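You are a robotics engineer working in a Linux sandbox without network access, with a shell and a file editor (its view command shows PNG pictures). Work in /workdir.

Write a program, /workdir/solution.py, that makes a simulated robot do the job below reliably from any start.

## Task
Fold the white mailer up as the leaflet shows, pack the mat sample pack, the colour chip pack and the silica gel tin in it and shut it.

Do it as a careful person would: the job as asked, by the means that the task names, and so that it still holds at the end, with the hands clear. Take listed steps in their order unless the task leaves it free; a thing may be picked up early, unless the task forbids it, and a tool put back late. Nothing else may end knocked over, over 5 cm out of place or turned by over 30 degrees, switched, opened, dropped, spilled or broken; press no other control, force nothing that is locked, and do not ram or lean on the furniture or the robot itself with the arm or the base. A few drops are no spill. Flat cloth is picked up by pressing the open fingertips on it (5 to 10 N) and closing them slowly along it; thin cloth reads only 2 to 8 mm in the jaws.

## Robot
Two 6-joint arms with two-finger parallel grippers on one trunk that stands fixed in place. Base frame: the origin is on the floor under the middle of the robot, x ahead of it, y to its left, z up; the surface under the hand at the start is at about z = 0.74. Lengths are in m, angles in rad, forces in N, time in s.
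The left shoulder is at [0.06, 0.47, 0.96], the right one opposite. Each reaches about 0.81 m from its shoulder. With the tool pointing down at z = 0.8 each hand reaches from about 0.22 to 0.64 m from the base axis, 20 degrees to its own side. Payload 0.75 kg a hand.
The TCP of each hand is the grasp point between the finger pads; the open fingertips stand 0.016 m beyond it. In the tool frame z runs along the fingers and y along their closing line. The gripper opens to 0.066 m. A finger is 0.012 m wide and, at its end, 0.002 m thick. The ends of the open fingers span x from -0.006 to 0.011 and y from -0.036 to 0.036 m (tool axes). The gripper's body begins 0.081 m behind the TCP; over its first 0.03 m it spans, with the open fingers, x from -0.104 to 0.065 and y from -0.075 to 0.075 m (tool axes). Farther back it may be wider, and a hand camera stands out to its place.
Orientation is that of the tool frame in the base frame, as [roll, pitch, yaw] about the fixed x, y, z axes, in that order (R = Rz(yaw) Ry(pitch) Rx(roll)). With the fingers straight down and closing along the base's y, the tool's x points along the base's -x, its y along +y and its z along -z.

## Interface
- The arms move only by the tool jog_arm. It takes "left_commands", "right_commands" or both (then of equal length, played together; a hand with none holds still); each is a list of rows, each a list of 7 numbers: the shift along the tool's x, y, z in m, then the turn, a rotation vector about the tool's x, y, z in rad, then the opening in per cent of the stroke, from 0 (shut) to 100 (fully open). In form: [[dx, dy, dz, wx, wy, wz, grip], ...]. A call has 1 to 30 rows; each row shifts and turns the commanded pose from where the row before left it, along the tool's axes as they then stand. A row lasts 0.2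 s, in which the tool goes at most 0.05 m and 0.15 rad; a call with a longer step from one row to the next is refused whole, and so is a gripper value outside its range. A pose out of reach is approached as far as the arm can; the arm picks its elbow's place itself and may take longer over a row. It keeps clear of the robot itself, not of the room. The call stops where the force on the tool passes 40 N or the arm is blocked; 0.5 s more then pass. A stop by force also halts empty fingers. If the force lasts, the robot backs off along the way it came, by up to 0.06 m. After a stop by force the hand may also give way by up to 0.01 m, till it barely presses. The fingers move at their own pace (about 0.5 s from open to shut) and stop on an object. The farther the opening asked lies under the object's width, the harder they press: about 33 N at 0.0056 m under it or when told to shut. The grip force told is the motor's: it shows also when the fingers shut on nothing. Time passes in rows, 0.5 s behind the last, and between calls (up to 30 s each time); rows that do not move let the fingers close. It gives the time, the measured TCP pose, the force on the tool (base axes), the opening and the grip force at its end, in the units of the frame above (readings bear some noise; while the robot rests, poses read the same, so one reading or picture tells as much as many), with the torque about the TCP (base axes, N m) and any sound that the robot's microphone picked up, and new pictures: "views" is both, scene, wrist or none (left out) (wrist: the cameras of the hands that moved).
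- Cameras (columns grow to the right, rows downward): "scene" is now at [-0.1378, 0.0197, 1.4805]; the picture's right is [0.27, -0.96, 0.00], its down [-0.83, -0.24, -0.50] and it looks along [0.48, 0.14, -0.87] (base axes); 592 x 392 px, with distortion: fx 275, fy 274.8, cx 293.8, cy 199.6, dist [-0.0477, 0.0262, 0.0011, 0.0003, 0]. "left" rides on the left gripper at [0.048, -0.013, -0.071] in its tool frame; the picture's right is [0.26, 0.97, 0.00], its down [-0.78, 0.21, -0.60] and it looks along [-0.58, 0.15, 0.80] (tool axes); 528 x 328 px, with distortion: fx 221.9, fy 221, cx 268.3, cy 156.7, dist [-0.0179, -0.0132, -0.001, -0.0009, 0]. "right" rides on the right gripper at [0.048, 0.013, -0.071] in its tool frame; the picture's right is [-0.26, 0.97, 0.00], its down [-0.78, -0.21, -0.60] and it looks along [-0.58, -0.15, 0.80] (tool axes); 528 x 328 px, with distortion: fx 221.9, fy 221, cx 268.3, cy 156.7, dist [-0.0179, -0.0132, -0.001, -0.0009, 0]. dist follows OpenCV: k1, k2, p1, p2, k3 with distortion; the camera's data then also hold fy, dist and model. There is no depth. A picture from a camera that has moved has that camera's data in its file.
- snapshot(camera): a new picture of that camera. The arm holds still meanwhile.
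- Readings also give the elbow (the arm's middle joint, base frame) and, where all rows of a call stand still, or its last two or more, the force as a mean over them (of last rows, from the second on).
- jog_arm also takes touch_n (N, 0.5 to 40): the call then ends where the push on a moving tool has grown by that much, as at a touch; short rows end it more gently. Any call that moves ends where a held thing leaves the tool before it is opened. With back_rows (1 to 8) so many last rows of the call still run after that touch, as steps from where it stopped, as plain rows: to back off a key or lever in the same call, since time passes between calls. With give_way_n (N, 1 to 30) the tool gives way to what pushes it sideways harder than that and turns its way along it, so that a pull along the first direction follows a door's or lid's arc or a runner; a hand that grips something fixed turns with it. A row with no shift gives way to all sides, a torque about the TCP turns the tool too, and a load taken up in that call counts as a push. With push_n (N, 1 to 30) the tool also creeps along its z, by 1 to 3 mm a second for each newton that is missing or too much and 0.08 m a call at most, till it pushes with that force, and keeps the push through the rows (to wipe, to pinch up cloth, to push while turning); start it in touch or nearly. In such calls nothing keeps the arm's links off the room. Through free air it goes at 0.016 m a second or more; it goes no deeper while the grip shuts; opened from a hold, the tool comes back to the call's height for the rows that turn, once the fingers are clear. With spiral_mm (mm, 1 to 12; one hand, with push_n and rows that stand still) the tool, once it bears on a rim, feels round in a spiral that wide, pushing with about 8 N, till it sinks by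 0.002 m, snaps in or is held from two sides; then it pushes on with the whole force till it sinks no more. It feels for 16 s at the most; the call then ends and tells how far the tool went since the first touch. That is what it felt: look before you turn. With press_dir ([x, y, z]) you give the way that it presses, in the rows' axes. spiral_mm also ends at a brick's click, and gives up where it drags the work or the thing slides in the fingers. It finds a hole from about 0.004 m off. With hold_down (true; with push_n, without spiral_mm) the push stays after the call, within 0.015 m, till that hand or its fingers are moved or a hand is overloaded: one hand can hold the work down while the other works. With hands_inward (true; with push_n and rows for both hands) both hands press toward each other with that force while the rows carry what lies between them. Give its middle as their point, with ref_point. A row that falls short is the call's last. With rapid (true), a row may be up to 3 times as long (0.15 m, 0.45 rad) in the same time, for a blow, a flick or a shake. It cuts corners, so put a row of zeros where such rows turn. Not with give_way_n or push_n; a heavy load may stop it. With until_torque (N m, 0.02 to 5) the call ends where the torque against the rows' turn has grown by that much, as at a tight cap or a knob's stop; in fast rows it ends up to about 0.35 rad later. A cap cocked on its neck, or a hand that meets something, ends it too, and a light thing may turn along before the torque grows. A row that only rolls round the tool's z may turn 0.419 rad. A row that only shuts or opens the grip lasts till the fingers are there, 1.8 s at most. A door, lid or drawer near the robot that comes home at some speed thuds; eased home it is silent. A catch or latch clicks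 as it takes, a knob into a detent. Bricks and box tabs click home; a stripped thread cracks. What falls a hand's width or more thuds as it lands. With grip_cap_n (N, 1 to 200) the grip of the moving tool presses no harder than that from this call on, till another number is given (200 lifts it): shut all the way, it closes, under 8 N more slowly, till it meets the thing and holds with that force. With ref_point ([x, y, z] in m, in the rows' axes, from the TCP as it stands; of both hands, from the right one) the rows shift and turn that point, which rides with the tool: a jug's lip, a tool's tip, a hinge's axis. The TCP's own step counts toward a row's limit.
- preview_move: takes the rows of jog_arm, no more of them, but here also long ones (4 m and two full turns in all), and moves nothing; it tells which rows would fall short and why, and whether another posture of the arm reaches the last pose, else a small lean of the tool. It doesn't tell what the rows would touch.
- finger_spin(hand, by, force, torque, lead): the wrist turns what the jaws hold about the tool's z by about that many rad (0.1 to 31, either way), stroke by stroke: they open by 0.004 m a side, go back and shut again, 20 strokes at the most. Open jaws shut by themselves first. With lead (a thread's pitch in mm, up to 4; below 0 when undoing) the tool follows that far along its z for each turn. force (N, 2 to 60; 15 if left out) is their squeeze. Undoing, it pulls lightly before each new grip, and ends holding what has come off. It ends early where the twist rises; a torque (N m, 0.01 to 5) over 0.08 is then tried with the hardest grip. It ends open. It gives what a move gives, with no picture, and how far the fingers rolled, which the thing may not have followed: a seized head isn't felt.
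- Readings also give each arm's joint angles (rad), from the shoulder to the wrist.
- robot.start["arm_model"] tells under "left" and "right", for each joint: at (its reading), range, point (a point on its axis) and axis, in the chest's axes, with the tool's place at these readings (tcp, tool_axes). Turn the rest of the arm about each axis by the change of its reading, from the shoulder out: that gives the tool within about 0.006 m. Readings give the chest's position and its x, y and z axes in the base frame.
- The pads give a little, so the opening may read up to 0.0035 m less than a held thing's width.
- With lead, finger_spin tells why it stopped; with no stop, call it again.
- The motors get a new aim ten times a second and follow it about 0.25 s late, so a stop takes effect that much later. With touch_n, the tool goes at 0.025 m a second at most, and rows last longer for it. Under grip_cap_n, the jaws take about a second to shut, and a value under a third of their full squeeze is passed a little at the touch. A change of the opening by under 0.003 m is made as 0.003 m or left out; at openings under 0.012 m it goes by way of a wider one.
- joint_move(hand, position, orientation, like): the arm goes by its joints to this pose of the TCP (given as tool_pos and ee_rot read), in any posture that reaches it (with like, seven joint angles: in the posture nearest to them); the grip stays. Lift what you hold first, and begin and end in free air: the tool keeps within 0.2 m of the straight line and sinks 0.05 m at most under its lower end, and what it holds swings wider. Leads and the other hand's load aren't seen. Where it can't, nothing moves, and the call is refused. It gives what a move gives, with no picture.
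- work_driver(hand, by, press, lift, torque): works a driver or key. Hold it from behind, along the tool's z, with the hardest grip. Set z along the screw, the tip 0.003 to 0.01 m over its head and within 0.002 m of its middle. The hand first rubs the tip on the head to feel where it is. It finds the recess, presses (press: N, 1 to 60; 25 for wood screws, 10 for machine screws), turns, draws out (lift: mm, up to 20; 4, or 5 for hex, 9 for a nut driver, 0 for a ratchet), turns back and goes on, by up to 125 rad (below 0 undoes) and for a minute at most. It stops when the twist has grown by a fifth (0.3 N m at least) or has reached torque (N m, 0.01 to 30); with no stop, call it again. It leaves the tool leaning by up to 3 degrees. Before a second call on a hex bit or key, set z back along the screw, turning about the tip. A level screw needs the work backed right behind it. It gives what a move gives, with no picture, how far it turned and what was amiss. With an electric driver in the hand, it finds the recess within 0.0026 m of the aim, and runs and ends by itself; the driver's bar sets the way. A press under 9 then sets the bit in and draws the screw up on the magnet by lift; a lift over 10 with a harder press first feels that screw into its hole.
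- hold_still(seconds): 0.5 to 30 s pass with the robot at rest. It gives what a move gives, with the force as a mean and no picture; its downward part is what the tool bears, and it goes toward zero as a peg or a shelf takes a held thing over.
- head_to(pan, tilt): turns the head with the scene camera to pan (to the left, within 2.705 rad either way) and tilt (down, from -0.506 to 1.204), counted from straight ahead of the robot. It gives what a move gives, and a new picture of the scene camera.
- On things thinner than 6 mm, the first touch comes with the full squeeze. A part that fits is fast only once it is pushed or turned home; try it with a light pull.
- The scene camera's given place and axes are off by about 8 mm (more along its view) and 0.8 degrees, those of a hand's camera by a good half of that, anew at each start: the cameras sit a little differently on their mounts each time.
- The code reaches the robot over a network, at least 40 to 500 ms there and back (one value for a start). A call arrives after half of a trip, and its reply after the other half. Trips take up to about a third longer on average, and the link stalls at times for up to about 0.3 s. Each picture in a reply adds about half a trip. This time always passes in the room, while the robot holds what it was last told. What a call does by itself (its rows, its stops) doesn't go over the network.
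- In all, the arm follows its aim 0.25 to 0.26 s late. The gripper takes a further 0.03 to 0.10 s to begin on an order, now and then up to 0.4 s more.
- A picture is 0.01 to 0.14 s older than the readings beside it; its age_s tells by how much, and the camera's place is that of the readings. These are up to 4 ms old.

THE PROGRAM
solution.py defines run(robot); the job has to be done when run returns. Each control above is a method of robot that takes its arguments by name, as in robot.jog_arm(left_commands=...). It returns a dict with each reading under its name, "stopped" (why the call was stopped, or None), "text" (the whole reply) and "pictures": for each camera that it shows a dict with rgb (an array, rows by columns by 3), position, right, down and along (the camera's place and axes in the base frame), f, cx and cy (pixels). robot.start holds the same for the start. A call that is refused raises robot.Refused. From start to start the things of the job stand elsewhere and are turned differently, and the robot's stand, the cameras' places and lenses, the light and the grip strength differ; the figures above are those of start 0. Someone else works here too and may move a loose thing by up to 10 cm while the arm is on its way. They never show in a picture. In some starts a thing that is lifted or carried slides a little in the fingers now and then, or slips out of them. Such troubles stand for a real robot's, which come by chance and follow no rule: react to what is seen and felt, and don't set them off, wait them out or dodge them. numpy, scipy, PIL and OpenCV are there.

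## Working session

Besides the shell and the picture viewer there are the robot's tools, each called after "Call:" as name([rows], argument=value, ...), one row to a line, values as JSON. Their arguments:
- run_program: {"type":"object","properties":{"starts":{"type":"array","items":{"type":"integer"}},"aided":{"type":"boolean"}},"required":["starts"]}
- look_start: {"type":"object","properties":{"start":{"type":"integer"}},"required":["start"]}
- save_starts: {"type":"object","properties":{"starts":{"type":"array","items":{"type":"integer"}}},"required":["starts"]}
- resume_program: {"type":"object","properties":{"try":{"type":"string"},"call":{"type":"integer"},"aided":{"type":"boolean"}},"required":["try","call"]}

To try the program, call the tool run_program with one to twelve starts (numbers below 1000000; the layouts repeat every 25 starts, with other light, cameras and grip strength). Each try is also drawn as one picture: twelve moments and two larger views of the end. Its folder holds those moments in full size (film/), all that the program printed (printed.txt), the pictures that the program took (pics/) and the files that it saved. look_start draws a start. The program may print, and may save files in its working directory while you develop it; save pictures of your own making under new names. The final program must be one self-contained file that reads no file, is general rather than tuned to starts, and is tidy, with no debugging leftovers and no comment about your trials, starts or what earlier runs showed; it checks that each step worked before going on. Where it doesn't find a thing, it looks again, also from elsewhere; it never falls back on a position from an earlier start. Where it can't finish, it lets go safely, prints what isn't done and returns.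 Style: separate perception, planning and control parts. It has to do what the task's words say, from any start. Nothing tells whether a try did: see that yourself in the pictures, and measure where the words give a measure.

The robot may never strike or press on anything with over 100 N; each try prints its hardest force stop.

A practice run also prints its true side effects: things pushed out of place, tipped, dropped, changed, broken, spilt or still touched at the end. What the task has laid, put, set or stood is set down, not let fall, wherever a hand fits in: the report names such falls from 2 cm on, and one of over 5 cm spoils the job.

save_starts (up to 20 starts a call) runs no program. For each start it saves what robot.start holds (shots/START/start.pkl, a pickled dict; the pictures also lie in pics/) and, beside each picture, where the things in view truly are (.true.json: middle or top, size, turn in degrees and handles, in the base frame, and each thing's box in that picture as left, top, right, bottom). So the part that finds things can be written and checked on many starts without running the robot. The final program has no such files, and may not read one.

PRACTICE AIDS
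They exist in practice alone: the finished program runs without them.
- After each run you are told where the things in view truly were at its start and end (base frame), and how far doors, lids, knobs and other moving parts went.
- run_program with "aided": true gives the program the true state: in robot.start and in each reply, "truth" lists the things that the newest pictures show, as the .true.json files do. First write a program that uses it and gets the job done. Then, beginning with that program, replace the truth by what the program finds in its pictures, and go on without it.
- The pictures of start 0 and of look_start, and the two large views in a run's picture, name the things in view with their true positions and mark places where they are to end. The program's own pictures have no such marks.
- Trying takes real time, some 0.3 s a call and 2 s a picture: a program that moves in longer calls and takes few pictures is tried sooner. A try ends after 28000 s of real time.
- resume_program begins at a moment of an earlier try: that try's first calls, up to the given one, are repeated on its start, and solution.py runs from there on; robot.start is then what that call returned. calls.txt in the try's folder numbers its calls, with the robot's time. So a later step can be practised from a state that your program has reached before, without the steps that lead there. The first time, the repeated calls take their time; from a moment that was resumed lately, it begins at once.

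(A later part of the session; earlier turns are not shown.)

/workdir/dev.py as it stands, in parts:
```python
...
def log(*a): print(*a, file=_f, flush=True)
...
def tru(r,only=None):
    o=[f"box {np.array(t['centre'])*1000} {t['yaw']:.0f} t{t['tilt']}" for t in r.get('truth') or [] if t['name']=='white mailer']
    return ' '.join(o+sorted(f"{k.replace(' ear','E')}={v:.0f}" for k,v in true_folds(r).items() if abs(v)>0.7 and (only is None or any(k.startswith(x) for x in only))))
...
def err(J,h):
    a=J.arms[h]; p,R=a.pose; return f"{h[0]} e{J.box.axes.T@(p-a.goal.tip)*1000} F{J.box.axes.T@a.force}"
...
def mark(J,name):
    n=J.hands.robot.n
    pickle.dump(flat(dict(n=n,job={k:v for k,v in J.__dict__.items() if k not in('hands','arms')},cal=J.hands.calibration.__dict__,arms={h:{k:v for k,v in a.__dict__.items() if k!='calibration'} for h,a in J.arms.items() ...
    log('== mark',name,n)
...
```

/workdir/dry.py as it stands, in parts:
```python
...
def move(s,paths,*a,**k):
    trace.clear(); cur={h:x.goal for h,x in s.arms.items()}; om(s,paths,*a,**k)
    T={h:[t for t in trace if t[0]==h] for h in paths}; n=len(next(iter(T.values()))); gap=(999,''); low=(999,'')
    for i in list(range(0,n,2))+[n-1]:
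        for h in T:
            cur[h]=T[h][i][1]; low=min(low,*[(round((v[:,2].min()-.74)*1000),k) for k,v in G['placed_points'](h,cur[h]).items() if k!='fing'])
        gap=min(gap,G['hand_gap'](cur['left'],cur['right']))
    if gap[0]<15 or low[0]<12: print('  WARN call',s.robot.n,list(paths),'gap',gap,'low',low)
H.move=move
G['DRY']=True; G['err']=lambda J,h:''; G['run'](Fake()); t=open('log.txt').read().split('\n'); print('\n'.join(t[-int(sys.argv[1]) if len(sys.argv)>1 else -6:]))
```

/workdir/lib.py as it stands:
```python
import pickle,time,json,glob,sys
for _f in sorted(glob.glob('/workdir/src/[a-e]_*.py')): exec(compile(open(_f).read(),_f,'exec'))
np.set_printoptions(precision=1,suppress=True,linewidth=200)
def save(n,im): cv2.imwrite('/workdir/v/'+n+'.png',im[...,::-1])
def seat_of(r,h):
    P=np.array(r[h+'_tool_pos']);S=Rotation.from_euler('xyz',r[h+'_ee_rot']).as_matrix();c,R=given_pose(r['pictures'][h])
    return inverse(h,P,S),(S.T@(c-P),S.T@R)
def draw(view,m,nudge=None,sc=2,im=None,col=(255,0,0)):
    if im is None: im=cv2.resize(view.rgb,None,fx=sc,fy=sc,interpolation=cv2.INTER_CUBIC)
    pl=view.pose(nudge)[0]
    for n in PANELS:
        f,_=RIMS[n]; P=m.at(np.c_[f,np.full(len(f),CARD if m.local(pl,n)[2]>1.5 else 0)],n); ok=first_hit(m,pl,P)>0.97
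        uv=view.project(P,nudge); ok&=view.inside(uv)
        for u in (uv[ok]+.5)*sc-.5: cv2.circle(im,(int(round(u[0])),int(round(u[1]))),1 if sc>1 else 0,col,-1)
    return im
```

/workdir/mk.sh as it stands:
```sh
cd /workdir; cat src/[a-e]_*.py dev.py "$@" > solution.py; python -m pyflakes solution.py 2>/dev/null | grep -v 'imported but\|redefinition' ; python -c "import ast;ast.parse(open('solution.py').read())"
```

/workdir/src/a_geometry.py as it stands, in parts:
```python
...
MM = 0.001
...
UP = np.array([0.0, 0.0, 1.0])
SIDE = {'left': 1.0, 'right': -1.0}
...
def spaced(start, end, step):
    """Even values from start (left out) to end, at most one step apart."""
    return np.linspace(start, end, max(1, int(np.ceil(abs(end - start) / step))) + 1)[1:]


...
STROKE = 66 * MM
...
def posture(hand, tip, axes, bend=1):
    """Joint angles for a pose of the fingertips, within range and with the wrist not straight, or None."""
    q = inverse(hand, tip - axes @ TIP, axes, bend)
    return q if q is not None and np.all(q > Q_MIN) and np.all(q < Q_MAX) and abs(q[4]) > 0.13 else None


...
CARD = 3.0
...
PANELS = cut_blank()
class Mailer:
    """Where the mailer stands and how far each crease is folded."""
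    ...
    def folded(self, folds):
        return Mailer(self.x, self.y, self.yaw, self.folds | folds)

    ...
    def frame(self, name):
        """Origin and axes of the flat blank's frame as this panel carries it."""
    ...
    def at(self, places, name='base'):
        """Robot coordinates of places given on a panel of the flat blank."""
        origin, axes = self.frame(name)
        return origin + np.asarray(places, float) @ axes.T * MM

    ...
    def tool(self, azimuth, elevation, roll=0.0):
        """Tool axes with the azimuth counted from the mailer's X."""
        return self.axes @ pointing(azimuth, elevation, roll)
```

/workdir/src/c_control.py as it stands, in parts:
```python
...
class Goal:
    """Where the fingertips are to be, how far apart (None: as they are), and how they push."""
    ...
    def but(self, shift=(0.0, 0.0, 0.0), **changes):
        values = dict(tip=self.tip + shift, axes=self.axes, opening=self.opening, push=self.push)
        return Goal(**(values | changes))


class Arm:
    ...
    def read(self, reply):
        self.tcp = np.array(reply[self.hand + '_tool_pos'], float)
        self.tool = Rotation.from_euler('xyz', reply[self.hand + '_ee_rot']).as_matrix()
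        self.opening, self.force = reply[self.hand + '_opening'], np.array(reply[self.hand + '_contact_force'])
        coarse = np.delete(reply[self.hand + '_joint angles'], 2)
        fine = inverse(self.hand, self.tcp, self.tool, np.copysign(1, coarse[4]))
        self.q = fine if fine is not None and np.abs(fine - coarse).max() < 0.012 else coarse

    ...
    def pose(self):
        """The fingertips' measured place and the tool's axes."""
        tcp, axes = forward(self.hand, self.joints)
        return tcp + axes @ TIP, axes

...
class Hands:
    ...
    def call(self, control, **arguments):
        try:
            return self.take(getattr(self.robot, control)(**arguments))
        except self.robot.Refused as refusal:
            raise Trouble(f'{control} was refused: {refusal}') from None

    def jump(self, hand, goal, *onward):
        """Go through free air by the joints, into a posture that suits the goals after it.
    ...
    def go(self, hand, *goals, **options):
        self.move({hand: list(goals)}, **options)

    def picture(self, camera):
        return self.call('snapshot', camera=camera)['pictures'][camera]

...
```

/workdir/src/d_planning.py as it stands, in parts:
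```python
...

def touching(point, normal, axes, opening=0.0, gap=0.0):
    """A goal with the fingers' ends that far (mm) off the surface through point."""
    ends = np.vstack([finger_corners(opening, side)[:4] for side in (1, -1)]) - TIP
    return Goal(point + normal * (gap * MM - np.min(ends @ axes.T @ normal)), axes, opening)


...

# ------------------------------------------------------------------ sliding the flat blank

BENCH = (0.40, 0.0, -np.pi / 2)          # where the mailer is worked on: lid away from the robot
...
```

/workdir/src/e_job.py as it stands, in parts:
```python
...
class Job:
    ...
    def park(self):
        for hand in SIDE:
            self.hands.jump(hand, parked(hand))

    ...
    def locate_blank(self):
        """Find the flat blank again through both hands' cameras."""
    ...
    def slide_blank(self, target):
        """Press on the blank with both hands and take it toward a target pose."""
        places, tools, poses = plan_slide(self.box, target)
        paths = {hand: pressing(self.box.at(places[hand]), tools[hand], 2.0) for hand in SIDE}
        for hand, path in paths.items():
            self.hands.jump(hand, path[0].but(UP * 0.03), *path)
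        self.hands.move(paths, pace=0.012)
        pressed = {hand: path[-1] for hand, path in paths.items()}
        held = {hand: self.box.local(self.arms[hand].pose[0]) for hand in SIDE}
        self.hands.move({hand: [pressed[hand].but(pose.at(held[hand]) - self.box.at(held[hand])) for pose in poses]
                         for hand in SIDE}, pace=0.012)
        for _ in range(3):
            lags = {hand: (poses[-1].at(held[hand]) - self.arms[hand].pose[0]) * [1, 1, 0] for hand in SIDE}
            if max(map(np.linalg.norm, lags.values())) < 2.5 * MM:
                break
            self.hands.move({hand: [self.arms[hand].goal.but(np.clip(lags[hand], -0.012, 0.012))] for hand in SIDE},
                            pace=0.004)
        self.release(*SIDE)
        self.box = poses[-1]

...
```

```bash
cd /workdir && python - <<'E'
s=open('src/d_planning.py').read()
a=s.index('def touching'); b=s.index('# ------------------------------------------------------------------ sliding')
s=s[:a]+'''def finger_ends(axes, opening):
    """Corners of the fingers' ends from the point between them; those of the lower finger first."""
    ends = [np.array([[x * MM, side * (opening / 2 + y * MM), 0.0] for x in (-5.5, 5.5) for y in (0, 2.6)]) @ axes.T
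            for side in (1, -1)]
    return np.vstack(sorted(ends, key=lambda corners: corners[:, 2].min()))


def touching(point, normal, axes, opening=0.0, gap=0.0):
    """A goal with the fingers' ends that far (mm) off the surface through point."""
    return Goal(point + normal * (gap * MM - np.min(finger_ends(axes, opening) @ normal)), axes, opening)


def pressing(point, axes, opening=0.0):
    """Goals that set the fingertips on a level surface."""
    return [touching(point, UP, axes, opening, gap) for gap in (30, 5, -1.5)]


def at_edge(point, outward, axes, opening):
    """A goal with the lower finger standing on the table against an edge."""
    lower = finger_ends(axes, opening)[:4]
    across = np.cross(UP, outward)
    return Goal(point - outward * np.min(lower @ outward) - UP * lower[:, 2].min()
                - across * np.mean(lower @ across), axes, opening)


def sweeping(box, name, place, axes, folds, gap=0.0):
    """Goals with the fingertips on a panel's outer face while it turns through some folds."""
    goals = []
    for fold in folds:
        shape = box.folded({name: fold})
        goals.append(touching(shape.at([*place, 0], name), -shape.frame(name)[1][:, 2], axes, gap=gap))
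    return goals


'''+s[b:]
open('src/d_planning.py','w').write(s)
s=open('src/e_job.py').read()
s=s.replace("tools[hand], 2.0) for","tools[hand]) for").replace('''        pressed = {hand: path[-1] for hand, path in paths.items()}
''','''        self.bear_down(10.0, *SIDE)
        pressed = {hand: self.arms[hand].goal for hand in SIDE}
''')
s+='''
    def bear_down(self, force, *hands):
        """Press with about that force from where the fingertips have come to rest."""
        self.hands.move({hand: [self.arms[hand].goal.but(tip=self.arms[hand].pose[0], push=-UP * force)]
                         for hand in hands})

    def hold(self, hand, place, axes, force=12.0):
        path = pressing(self.box.at([*place, CARD]), axes)
        self.hands.jump(hand, path[0].but(UP * 0.04), *path)
        self.hands.go(hand, *path, pace=0.01)
        self.bear_down(force, hand)

    def pry(self, hand, name, edge, axes, opening, angle):
        """Raise a flat flap by the friction of a finger that pushes against its edge."""
        arm, box = self.arms[hand], self.box
        outward = box.frame(name)[1] @ PANELS[name].outward
        goal = at_edge(box.at([*edge, 0], name), outward, axes, opening)
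        path = [goal.but(outward * 7 * MM + UP * up * MM) for up in (30, 4, -1.0)]
        self.hands.jump(hand, path[0].but(UP * 0.04), *path, goal.but(UP * 0.05 - outward * 0.03))
        self.hands.go(hand, *path, pace=0.008)
        self.bear_down(1.0, hand)
        start = arm.goal
        for depth in np.arange(3, 18, 1.5) * MM:
            before = arm.pose[0]
            self.hands.go(hand, start.but(-outward * depth, push=-UP * 1.0 - outward * 1.0), pace=0.002)
            lag = (arm.pose[0] - arm.goal.tip) @ outward
            log('    feel', round(depth * 1000, 1), box.axes.T @ (arm.pose[0] - goal.tip) * 1000, err(self, hand))
            if lag > 3.5 * MM and (before - arm.pose[0]) @ outward < 0.5 * MM:
                break
        stuck = arm.pose[0] - box.at([*edge, 1], name)
        goals = []
        for fold in spaced(0, angle, 4):
            shape = box.folded({name: fold})
            inward = -shape.frame(name)[1] @ PANELS[name].outward
            goals.append(goal.but(tip=shape.at([*edge, 1], name) + stuck + inward * 2 * MM, push=inward * 4.0))
        return goals
'''
open('src/e_job.py','w').write(s)
s=open('dry.py').read()
s=s.replace("G['DRY']=True;","A.pose=property(lambda s:(s.goal.tip,s.goal.axes) if s.goal else (np.zeros(3),np.eye(3)))\nG['DRY']=True;")
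open('dry.py','w').write(s)
E
cat > exp.py <<'E'
RESUME='013_start7/mark_bench.pkl'
def exp(J):
    H=J.hands; B=J.box
    def see(tag): H.picture('scene'); log(tag,err(J,'right'),tru(H.robot.last))
    J.slide_blank(Mailer(*BENCH)); see('slid'); H.move({h:[J.arms[h].goal.but([0,0.08*SIDE[h],0.08],opening=STROKE)] for h in SIDE})
    if not globals().get('DRY'): J.locate_blank()
    B=J.box; log(B.origin*1000,np.degrees(B.yaw)); J.park(); mark(J,'bench')
    J.hold('left',(-5,40),B.tool(-25,48,-90)); log(err(J,'left'))
    L=J.pry('right','front',(25,-112.7),B.tool(90,80,ROLL),0.036,56)
    for i in range(0,14,4): H.go('right',*L[i:i+4],pace=0.004); see(f'pry {min(56,4*i+16)}')
    out=B.axes@[0,-1,0]; c=L[-1].but(push=[0,0,0])
    H.go('right',c.but(out*0.02+UP*0.005),c.but(out*0.03+UP*0.03),pace=0.01); see('released')
    A=B.tool(178,58,90)
    low=touching(B.at([25,-122,2]),UP,A)
    H.jump('right',low.but(UP*0.08),low,*sweeping(B,'front',(25,-100),A,np.arange(10,170,8)))
    for top in (70,90,110,130,150,165):
        S=sweeping(B,'front',(25,-100),A,np.r_[np.arange(12,top-3,8),top])
        H.go('right',low,*S,pace=0.008); see(f'to {top}')
        H.go('right',*S[::-1][:-2],pace=0.015); see('   back')
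    H.call('hold_still',seconds=25); see('25 s later')
ROLL=90
E
python -c "
from lib import *
B=Mailer(*BENCH)
for r in (90,-90): print(r,B.tool(90,80,r)[:,0]*100,[posture('right',B.at([22,-112,0]),B.tool(90,80,r),b) for b in (1,-1)])"
sh mk.sh exp.py; python dry.py 4
```

```text
90 [ -0. 100.  -0.] [array([ 1.2,  0.8,  1.5, -0.2,  0.8,  2.9]), array([ 1.2,  0.8,  1.5,  2.9, -0.8, -0.3])]
-90 [  -0. -100.   -0.] [array([ 1.2,  0.8,  1.5, -0.2,  0.9, -0.3]), array([ 1.2,  0.8,  1.5,  2.9, -0.9,  2.9])]
   back  
25 s later  
calls 108 time 5
```

```bash
cd /workdir && ls && wc -l src/*.py dev.py exp.py dry.py lib.py hand.py
```

```text
dev.py
dry.py
exp.py
hand.py
last
lg.sh
lib.py
mk.sh
mont.py
old
pics
runs
shots
solution.py
src
start0
stiff2.pkl
t.py
v
  236 src/a_geometry.py
  306 src/b_perception.py
  190 src/c_control.py
   93 src/d_planning.py
  119 src/e_job.py
   54 dev.py
   21 exp.py
   21 dry.py
   15 lib.py
   18 hand.py
 1073 total
```

```bash
cd /workdir && cat src/a_geometry.py src/c_control.py
```

```text
"""Fold a roll-end mailer from its flat blank, pack three things in it and shut it.

Parts: geometry (arms and mailer), perception, control, planning and the job itself.
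Lengths are in metres and angles in radians, except in the mailer's own frame, where
places are given in millimetres and folds in degrees.
"""
import cv2
import numpy as np
from scipy.ndimage import gaussian_filter, map_coordinates
from scipy.optimize import least_squares
from scipy.spatial.transform import Rotation

# ======================================================================================
# Geometry
# ======================================================================================

MM = 0.001
TABLE = 0.74
UP = np.array([0.0, 0.0, 1.0])
SIDE = {'left': 1.0, 'right': -1.0}
OTHER = {'left': 'right', 'right': 'left'}


class Trouble(Exception):
    """A step cannot be done as planned."""


def rot_x(angle):
    c, s = np.cos(angle), np.sin(angle)
    return np.array([[1, 0, 0], [0, c, -s], [0, s, c]])


def rot_y(angle):
    c, s = np.cos(angle), np.sin(angle)
    return np.array([[c, 0, s], [0, 1, 0], [-s, 0, c]])


def rot_z(angle):
    c, s = np.cos(angle), np.sin(angle)
    return np.array([[c, -s, 0], [s, c, 0], [0, 0, 1]])


def turn(vector):
    """The rotation matrix of a rotation vector."""
    return cv2.Rodrigues(np.array(vector, float))[0]


def turn_of(matrix):
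    return Rotation.from_matrix(matrix).as_rotvec()


def unit(vectors):
    vectors = np.asarray(vectors, float)
    return vectors / np.maximum(np.linalg.norm(vectors, axis=-1, keepdims=True), 1e-12)


def wrap(angle):
    return (angle + np.pi) % (2 * np.pi) - np.pi


def spaced(start, end, step):
    """Even values from start (left out) to end, at most one step apart."""
    return np.linspace(start, end, max(1, int(np.ceil(abs(end - start) / step))) + 1)[1:]


# ------------------------------------------------------------------------------ the arms

Q_MIN = np.array([-3.0, -1.78, 0.1, -2.95, -1.75, -2.95])
Q_MAX = np.array([3.0, 1.18, 3.05, 2.95, 2.12, 2.95])
UPPER_ARM, FOREARM, HAND = np.array([0.05955, 0.0, 0.3]), 0.3, 0.1998
FLANGE = np.array([[0, 0, 1.0], [0, 1.0, 0], [-1.0, 0, 0]])
TIP = np.array([3.7, 0.0, 15.5]) * MM        # middle between the fingers' ends, from the TCP
STROKE = 66 * MM


def shoulder(hand):
    return np.array([0.06, 0.47 * SIDE[hand], 0.96])


def linkage(hand, q):
    """TCP, tool axes, and each joint's axis with a point on it."""
    mirror, base = -SIDE[hand], shoulder(hand)
    waist = rot_z(mirror * q[0])
    upper = waist @ rot_y(q[1])
    elbow = base + upper @ UPPER_ARM
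    fore = upper @ rot_y(q[2] - np.pi / 2)
    wrist = elbow + fore[:, 0] * FOREARM
    rolled = fore @ rot_x(mirror * q[3])
    bent = rolled @ rot_y(q[4])
    axes = np.array([mirror * UP, waist[:, 1], waist[:, 1], mirror * fore[:, 0], rolled[:, 1],
                     mirror * bent[:, 0]])
    return (wrist + bent[:, 0] * HAND, bent @ rot_x(mirror * q[5]) @ FLANGE, axes,
            np.array([base, base, elbow, wrist, wrist, wrist]))


def forward(hand, q):
    return linkage(hand, q)[:2]


def inverse(hand, tcp, axes, bend=1):
    """Joint angles for a tool pose, or None beyond the reach; bend is the sign of the wrist's bend."""
    mirror = -SIDE[hand]
    wrist = tcp - axes[:, 2] * HAND - shoulder(hand)
    out, far, upper = np.hypot(*wrist[:2]), np.linalg.norm(wrist), np.linalg.norm(UPPER_ARM)
    cosine = (upper ** 2 + far ** 2 - FOREARM ** 2) / (2 * upper * far)
    if abs(cosine) >= 1:
        return None
    rise = np.arctan2(wrist[2], out) + np.arccos(cosine)
    q1 = mirror * np.arctan2(wrist[1], wrist[0])
    q2 = np.arctan2(UPPER_ARM[2], UPPER_ARM[0]) - rise
    q3 = np.pi / 2 - q2 - np.arctan2(wrist[2] - upper * np.sin(rise), out - upper * np.cos(rise))
    rest = (rot_z(mirror * q1) @ rot_y(q2 + q3 - np.pi / 2)).T @ axes @ FLANGE.T
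    return np.array([q1, q2, q3, mirror * np.arctan2(bend * rest[1, 0], -bend * rest[2, 0]),
                     bend * np.arccos(np.clip(rest[0, 0], -1, 1)),
                     mirror * np.arctan2(bend * rest[0, 1], bend * rest[0, 2])])


def posture(hand, tip, axes, bend=1):
    """Joint angles for a pose of the fingertips, within range and with the wrist not straight, or None."""
    q = inverse(hand, tip - axes @ TIP, axes, bend)
    return q if q is not None and np.all(q > Q_MIN) and np.all(q < Q_MAX) and abs(q[4]) > 0.13 else None


def pointing(azimuth, elevation, roll=0.0):
    """Tool axes, from degrees. Without roll the fingers close level and the camera hangs below."""
    azimuth, elevation, roll = np.radians([azimuth, elevation, roll])
    return rot_z(azimuth) @ rot_y(elevation) @ rot_x(roll) @ FLANGE


def bearing(hand, point):
    """Azimuth in degrees from a hand's shoulder to a point."""
    way = np.asarray(point)[:2] - shoulder(hand)[:2]
    return np.degrees(np.arctan2(way[1], way[0]))


def finger_corners(opening, side, length=35.0):
    """Corners of one finger in the tool frame: four at its end, then four farther back."""
    part = length / 35.0
    rings = ((0.0, (-1.1, 8.6), (0.0, 0.94)),
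             (length, (-1.1 - 12.0 * part, 8.6 + 7.3 * part), (3.0 * part, 0.94 + 14.6 * part)))
    return np.array([[x * MM, side * (opening / 2 + y * MM), TIP[2] - back * MM]
                     for back, xs, ys in rings for x in xs for y in ys])


# ---------------------------------------------------------------------------- the mailer
# Its frame: X along the base's long side, Y toward the lid, Z up from the table.

CARD = 3.0


class Panel:
    """A rigid piece of the blank: its outline when flat, and the crease that it hangs on."""

    def __init__(self, parent, crease, outward, outline):
        self.parent = parent
        self.outward = np.array([*outward, 0.0])
        self.pivot = self.outward * crease + UP * CARD / 2
        self.axis = np.cross(self.outward, UP)
        outline = np.array(outline, float)
        area = np.sum(outline[:, 0] * np.roll(outline[:, 1], -1) - outline[:, 1] * np.roll(outline[:, 0], -1))
        self.outline = outline if area > 0 else outline[::-1]


def cut_blank():
    """The panels by name, parents first. A name ends in + or - for the side of X."""
    def both_sides(half):
        return half + [(-x, y) for x, y in reversed(half)]

    def band(x0, x1, y0, y1):
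        return [(x0, -y0), (x1, -y1), (x1, y1), (x0, y0)]

    panels = {
        'base': Panel(None, 0, (0, 1), both_sides([(98, -52.5), (98, 52.5)])),
        'front': Panel('base', 52.5, (0, -1), both_sides([(94.5, -52.5), (94.5, -112.7)])),
        'back': Panel('base', 52.5, (0, 1), both_sides([(94.5, 52.5), (94.5, 113.5)])),
        'lid': Panel('back', 113.5, (0, 1), both_sides([(87.3, 113.5), (87.3, 214.8)])),
        'tuck': Panel('lid', 214.8, (0, 1), both_sides([(82.4, 214.8), (82.4, 246), (79.5, 257),
                                                        (71.4, 265), (60.4, 268)])),
    }
    ear = [(94.7, 54.5), (140, 55.5), (142.7, 58), (142.7, 95.7), (117.5, 110), (94.7, 111.3)]
    wing = [(87.3, 115.5), (100, 118.5), (112, 127.5), (125, 141), (138.5, 158.5), (138, 189.5), (87.3, 207.3)]
    for mark, s in (('+', 1), ('-', -1)):
        for name, parent, crease, outline in (
                ('front ear', 'front', 94.7, [(x, -y) for x, y in ear]),
                ('back ear', 'back', 94.7, ear),
                ('wing', 'lid', 87.3, wing),
                ('outer', 'base', 98.2, band(98.2, 159.4, 53.8, 53.8)),
                ('top', 'outer' + mark, 159.4, band(159.4, 166.2, 49.7, 49.5)),
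                ('inner', 'top' + mark, 166.2, band(166.2, 224.7, 49.5, 47))):
            panels[name + mark] = Panel(parent, crease, (s, 0), [(s * x, y) for x, y in outline])
    return panels


PANELS = cut_blank()


class Mailer:
    """Where the mailer stands and how far each crease is folded."""

    def __init__(self, x, y, yaw, folds=None):
        self.x, self.y, self.yaw = x, y, yaw
        self.folds = {name: 0.0 for name in PANELS if name != 'base'} | (folds or {})
        self.origin, self.axes = np.array([x, y, TABLE]), rot_z(yaw)
        self._frames = {'base': (self.origin, self.axes)}

    def folded(self, folds):
        return Mailer(self.x, self.y, self.yaw, self.folds | folds)

    def placed(self, x, y, yaw):
        return Mailer(x, y, yaw, self.folds)

    def frame(self, name):
        """Origin and axes of the flat blank's frame as this panel carries it."""
        if name not in self._frames:
            panel = PANELS[name]
            origin, axes = self.frame(panel.parent)
            swing = turn(panel.axis * np.radians(self.folds[name]))
            self._frames[name] = origin + axes @ (panel.pivot - swing @ panel.pivot) * MM, axes @ swing
        return self._frames[name]

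    def at(self, places, name='base'):
        """Robot coordinates of places given on a panel of the flat blank."""
        origin, axes = self.frame(name)
        return origin + np.asarray(places, float) @ axes.T * MM

    def local(self, points, name='base'):
        origin, axes = self.frame(name)
        return (np.asarray(points) - origin) @ axes / MM

    def face(self, name, height=CARD):
        outline = PANELS[name].outline
        return self.at(np.c_[outline, np.full(len(outline), height)], name)

    def tool(self, azimuth, elevation, roll=0.0):
        """Tool axes with the azimuth counted from the mailer's X."""
        return self.axes @ pointing(azimuth, elevation, roll)


# ======================================================================================
# Control
# ======================================================================================

GIVE = np.array([11, 2.6, 2.5, 12, 4, 30]) * 1e-3         # rad by which a joint yields to 1 N m
STICK = np.array([2.2, 3.2, 2.2, 2.4, 2.8, 2.2]) * 1e-3   # rad by which friction holds it back
GRIND = np.array([0, 1.25, 1.1, 0, 0, 0]) * 1e-3          # and how that grows per N m of load


def weight_torques(hand, q):
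    _, tool, axes, points = linkage(hand, q)
    base, elbow, wrist = points[0], points[2], points[3]
    masses = np.array([0.79, 0.32, 0.41, 0.115, 0.65])
    centres = np.array([base + 0.72 * (elbow - base), elbow + 0.35 * (wrist - elbow),
                        elbow + 0.85 * (wrist - elbow), wrist + 0.047 * tool[:, 2],
                        wrist + 0.1 * tool[:, 2] - 0.015 * tool[:, 0]])
    moments = np.cross(centres[None] - points[:, None], -9.81 * UP) * masses[None, :, None]
    return np.sum(np.einsum('jmk,jk->jm', moments, axes) * np.triu(np.ones((6, 5)), -1), 1)


class Goal:
    """Where the fingertips are to be, how far apart (None: as they are), and how they push."""

    def __init__(self, tip, axes, opening=None, push=(0.0, 0.0, 0.0)):
        self.tip, self.axes = np.array(tip, float), axes
        self.opening, self.push = opening, np.array(push, float)

    def but(self, shift=(0.0, 0.0, 0.0), **changes):
        values = dict(tip=self.tip + shift, axes=self.axes, opening=self.opening, push=self.push)
        return Goal(**(values | changes))


class Arm:
    """One arm's state, and the commands that make up for its sag, friction and offsets."""

    def __init__(self, hand, calibration):
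        self.hand, self.calibration = hand, calibration
        self.goal = self.command = self.aim = None
        self.drag, self.effort, self.bend = np.zeros(6), np.zeros(6), 1

    def read(self, reply):
        self.tcp = np.array(reply[self.hand + '_tool_pos'], float)
        self.tool = Rotation.from_euler('xyz', reply[self.hand + '_ee_rot']).as_matrix()
        self.opening, self.force = reply[self.hand + '_opening'], np.array(reply[self.hand + '_contact_force'])
        coarse = np.delete(reply[self.hand + '_joint angles'], 2)
        fine = inverse(self.hand, self.tcp, self.tool, np.copysign(1, coarse[4]))
        self.q = fine if fine is not None and np.abs(fine - coarse).max() < 0.012 else coarse

    @property
    def joints(self):
        return self.q + self.calibration.offsets[self.hand]

    @property
    def pose(self):
        """The fingertips' measured place and the tool's axes."""
        tcp, axes = forward(self.hand, self.joints)
        return tcp + axes @ TIP, axes

    def start_over(self):
        """After a stop the commanded pose is the measured one."""
        self.command, self.aim = (self.tcp, self.tool), self.joints
        self.goal = Goal(*self.pose, self.goal.opening)

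    def seat(self, picture):
        """The camera's given pose in the tool frame."""
        place, axes = given_pose(picture)
        return self.tool.T @ (place - self.tcp), self.tool.T @ axes

    def solve(self, goal):
        q = posture(self.hand, goal.tip, goal.axes, self.bend)
        if q is None:
            raise Trouble(f'the {self.hand} hand does not reach {np.round(goal.tip, 3)}')
        return q

    def order(self, q, push):
        """The joint command that brings the arm from its last aim to rest at q, pushing so."""
        tcp, tool, axes, points = linkage(self.hand, q)
        effort = np.cross(axes, tcp + tool @ TIP - points) @ push
        load = weight_torques(self.hand, q) - effort
        self.drag = np.clip(self.drag + (q - self.aim + GIVE * (effort - self.effort)) / 0.002, -1, 1)
        self.aim, self.effort = q, effort
        return q - self.calibration.offsets[self.hand] - GIVE * load + self.drag * (STICK + GRIND * np.abs(load))

    def row_to(self, goal):
        """The jog row to a near goal. What exceeds a row's limits is left to the next one."""
        place, axes = forward(self.hand, self.order(self.solve(goal), goal.push))
        shift, twist = self.command[1].T @ (place - self.command[0]), turn_of(self.command[1].T @ axes)
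        share = min(1.0, 0.049 / (np.linalg.norm(shift) + 1e-9), 0.148 / (np.linalg.norm(twist) + 1e-9))
        shift, twist = shift * share, twist * share
        self.command = self.command[0] + self.command[1] @ shift, self.command[1] @ turn(twist)
        self.goal = goal
        return [*map(float, shift), *map(float, twist), float(np.clip(100 * goal.opening / STROKE, 0, 100))]


def between(start, end, share):
    return Goal(start.tip + share * (end.tip - start.tip),
                start.axes @ turn(share * turn_of(start.axes.T @ end.axes)),
                end.opening, start.push + share * (end.push - start.push))


def choose_bend(hand, goals):
    """The wrist's bend with which a path can be followed, and the room that it leaves to the limits."""
    steps = goals[:1] + [between(a, b, share) for a, b in zip(goals, goals[1:]) for share in spaced(
        0, 1, 1 / max(1, np.linalg.norm(b.tip - a.tip) / 0.02, np.linalg.norm(turn_of(a.axes.T @ b.axes)) / 0.08))]
    best = (1, -1.0)
    for bend in (1, -1):
        qs = [posture(hand, step.tip, step.axes, bend) for step in steps]
        if all(q is not None for q in qs) and np.abs(np.diff(qs, axis=0)).max(initial=0) < 0.9:
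            qs = np.array(qs)
            room = min(np.min(qs - Q_MIN), np.min(Q_MAX - qs), np.abs(qs[:, 4]).min()) + 0.001 * bend
            best = max(best, (bend, room), key=lambda option: option[1])
    return best


class Hands:
    """Moves the two arms in true coordinates and takes the pictures."""

    def __init__(self, robot):
        self.robot, self.calibration = robot, Calibration()
        self.arms = {hand: Arm(hand, self.calibration) for hand in SIDE}
        self.heard = ''
        self.take(robot.start)

    def take(self, reply):
        if 'left_tool_pos' in reply:
            for arm in self.arms.values():
                arm.read(reply)
        self.heard += reply.get('text', '')
        return reply

    def call(self, control, **arguments):
        try:
            return self.take(getattr(self.robot, control)(**arguments))
        except self.robot.Refused as refusal:
            raise Trouble(f'{control} was refused: {refusal}') from None

    def jump(self, hand, goal, *onward):
        """Go through free air by the joints, into a posture that suits the goals after it.

        This also makes the commanded pose known.
        """
        arm = self.arms[hand]
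        arm.aim, arm.bend = arm.joints, choose_bend(hand, [goal, *onward])[0]
        q = arm.order(arm.solve(goal), goal.push)
        place, axes = forward(hand, q)
        self.call('joint_move', hand=hand, position=place.tolist(), like=np.insert(q, 2, 0.0).tolist(),
                  orientation=Rotation.from_matrix(axes).as_euler('xyz').tolist())
        arm.command, arm.goal = (place, axes), goal.but(opening=arm.goal.opening if arm.goal else STROKE)

    def move(self, paths, pace=0.025, **options):
        """Follow lists of goals on straight lines, both hands in step; pace is in metres a row."""
        last = {hand: self.arms[hand].goal for hand in paths}
        steps = {hand: [] for hand in paths}
        for index in range(max(map(len, paths.values()))):
            ends = {hand: path[min(index, len(path) - 1)] for hand, path in paths.items()}
            ends = {hand: end.but(opening=last[hand].opening) if end.opening is None else end
                    for hand, end in ends.items()}
            length = max(max(np.linalg.norm(end.tip - last[hand].tip) / pace,
                             np.linalg.norm(turn_of(last[hand].axes.T @ end.axes)) / min(0.11, 8 * pace),
                             np.linalg.norm(end.push - last[hand].push) / 4) for hand, end in ends.items())
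            for hand, end in ends.items():
                steps[hand] += [between(last[hand], end, share) for share in spaced(0, 1, 1 / max(length, 1))]
            last = ends
        for hand, goals in steps.items():
            postures = [self.arms[hand].aim] + [self.arms[hand].solve(goal) for goal in goals]
            if np.abs(np.diff(postures, axis=0)).max() > 0.9:
                raise Trouble(f'the {hand} wrist would have to turn over')
        rows = {hand: [self.arms[hand].row_to(goal) for goal in goals] for hand, goals in steps.items()}
        for first in range(0, len(next(iter(rows.values()))), 30):
            reply = self.call('jog_arm', **{hand + '_commands': rows[hand][first:first + 30] for hand in rows},
                              **options)
            if reply['stopped'] or 'approached as far' in reply['text']:
                for hand in rows:
                    self.arms[hand].start_over()
                raise Trouble(f'a move ended early: {reply["stopped"] or "out of reach"}')

    def go(self, hand, *goals, **options):
        self.move({hand: list(goals)}, **options)

    def picture(self, camera):
        return self.call('snapshot', camera=camera)['pictures'][camera]

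    def look(self, hand):
        arm, picture = self.arms[hand], self.picture(hand)
        return self.calibration.view(hand, picture, arm.q, arm.seat(picture))

    def look_from_head(self, pan, tilt):
        return View(self.call('head_to', pan=pan, tilt=tilt)['pictures']['scene'])
```

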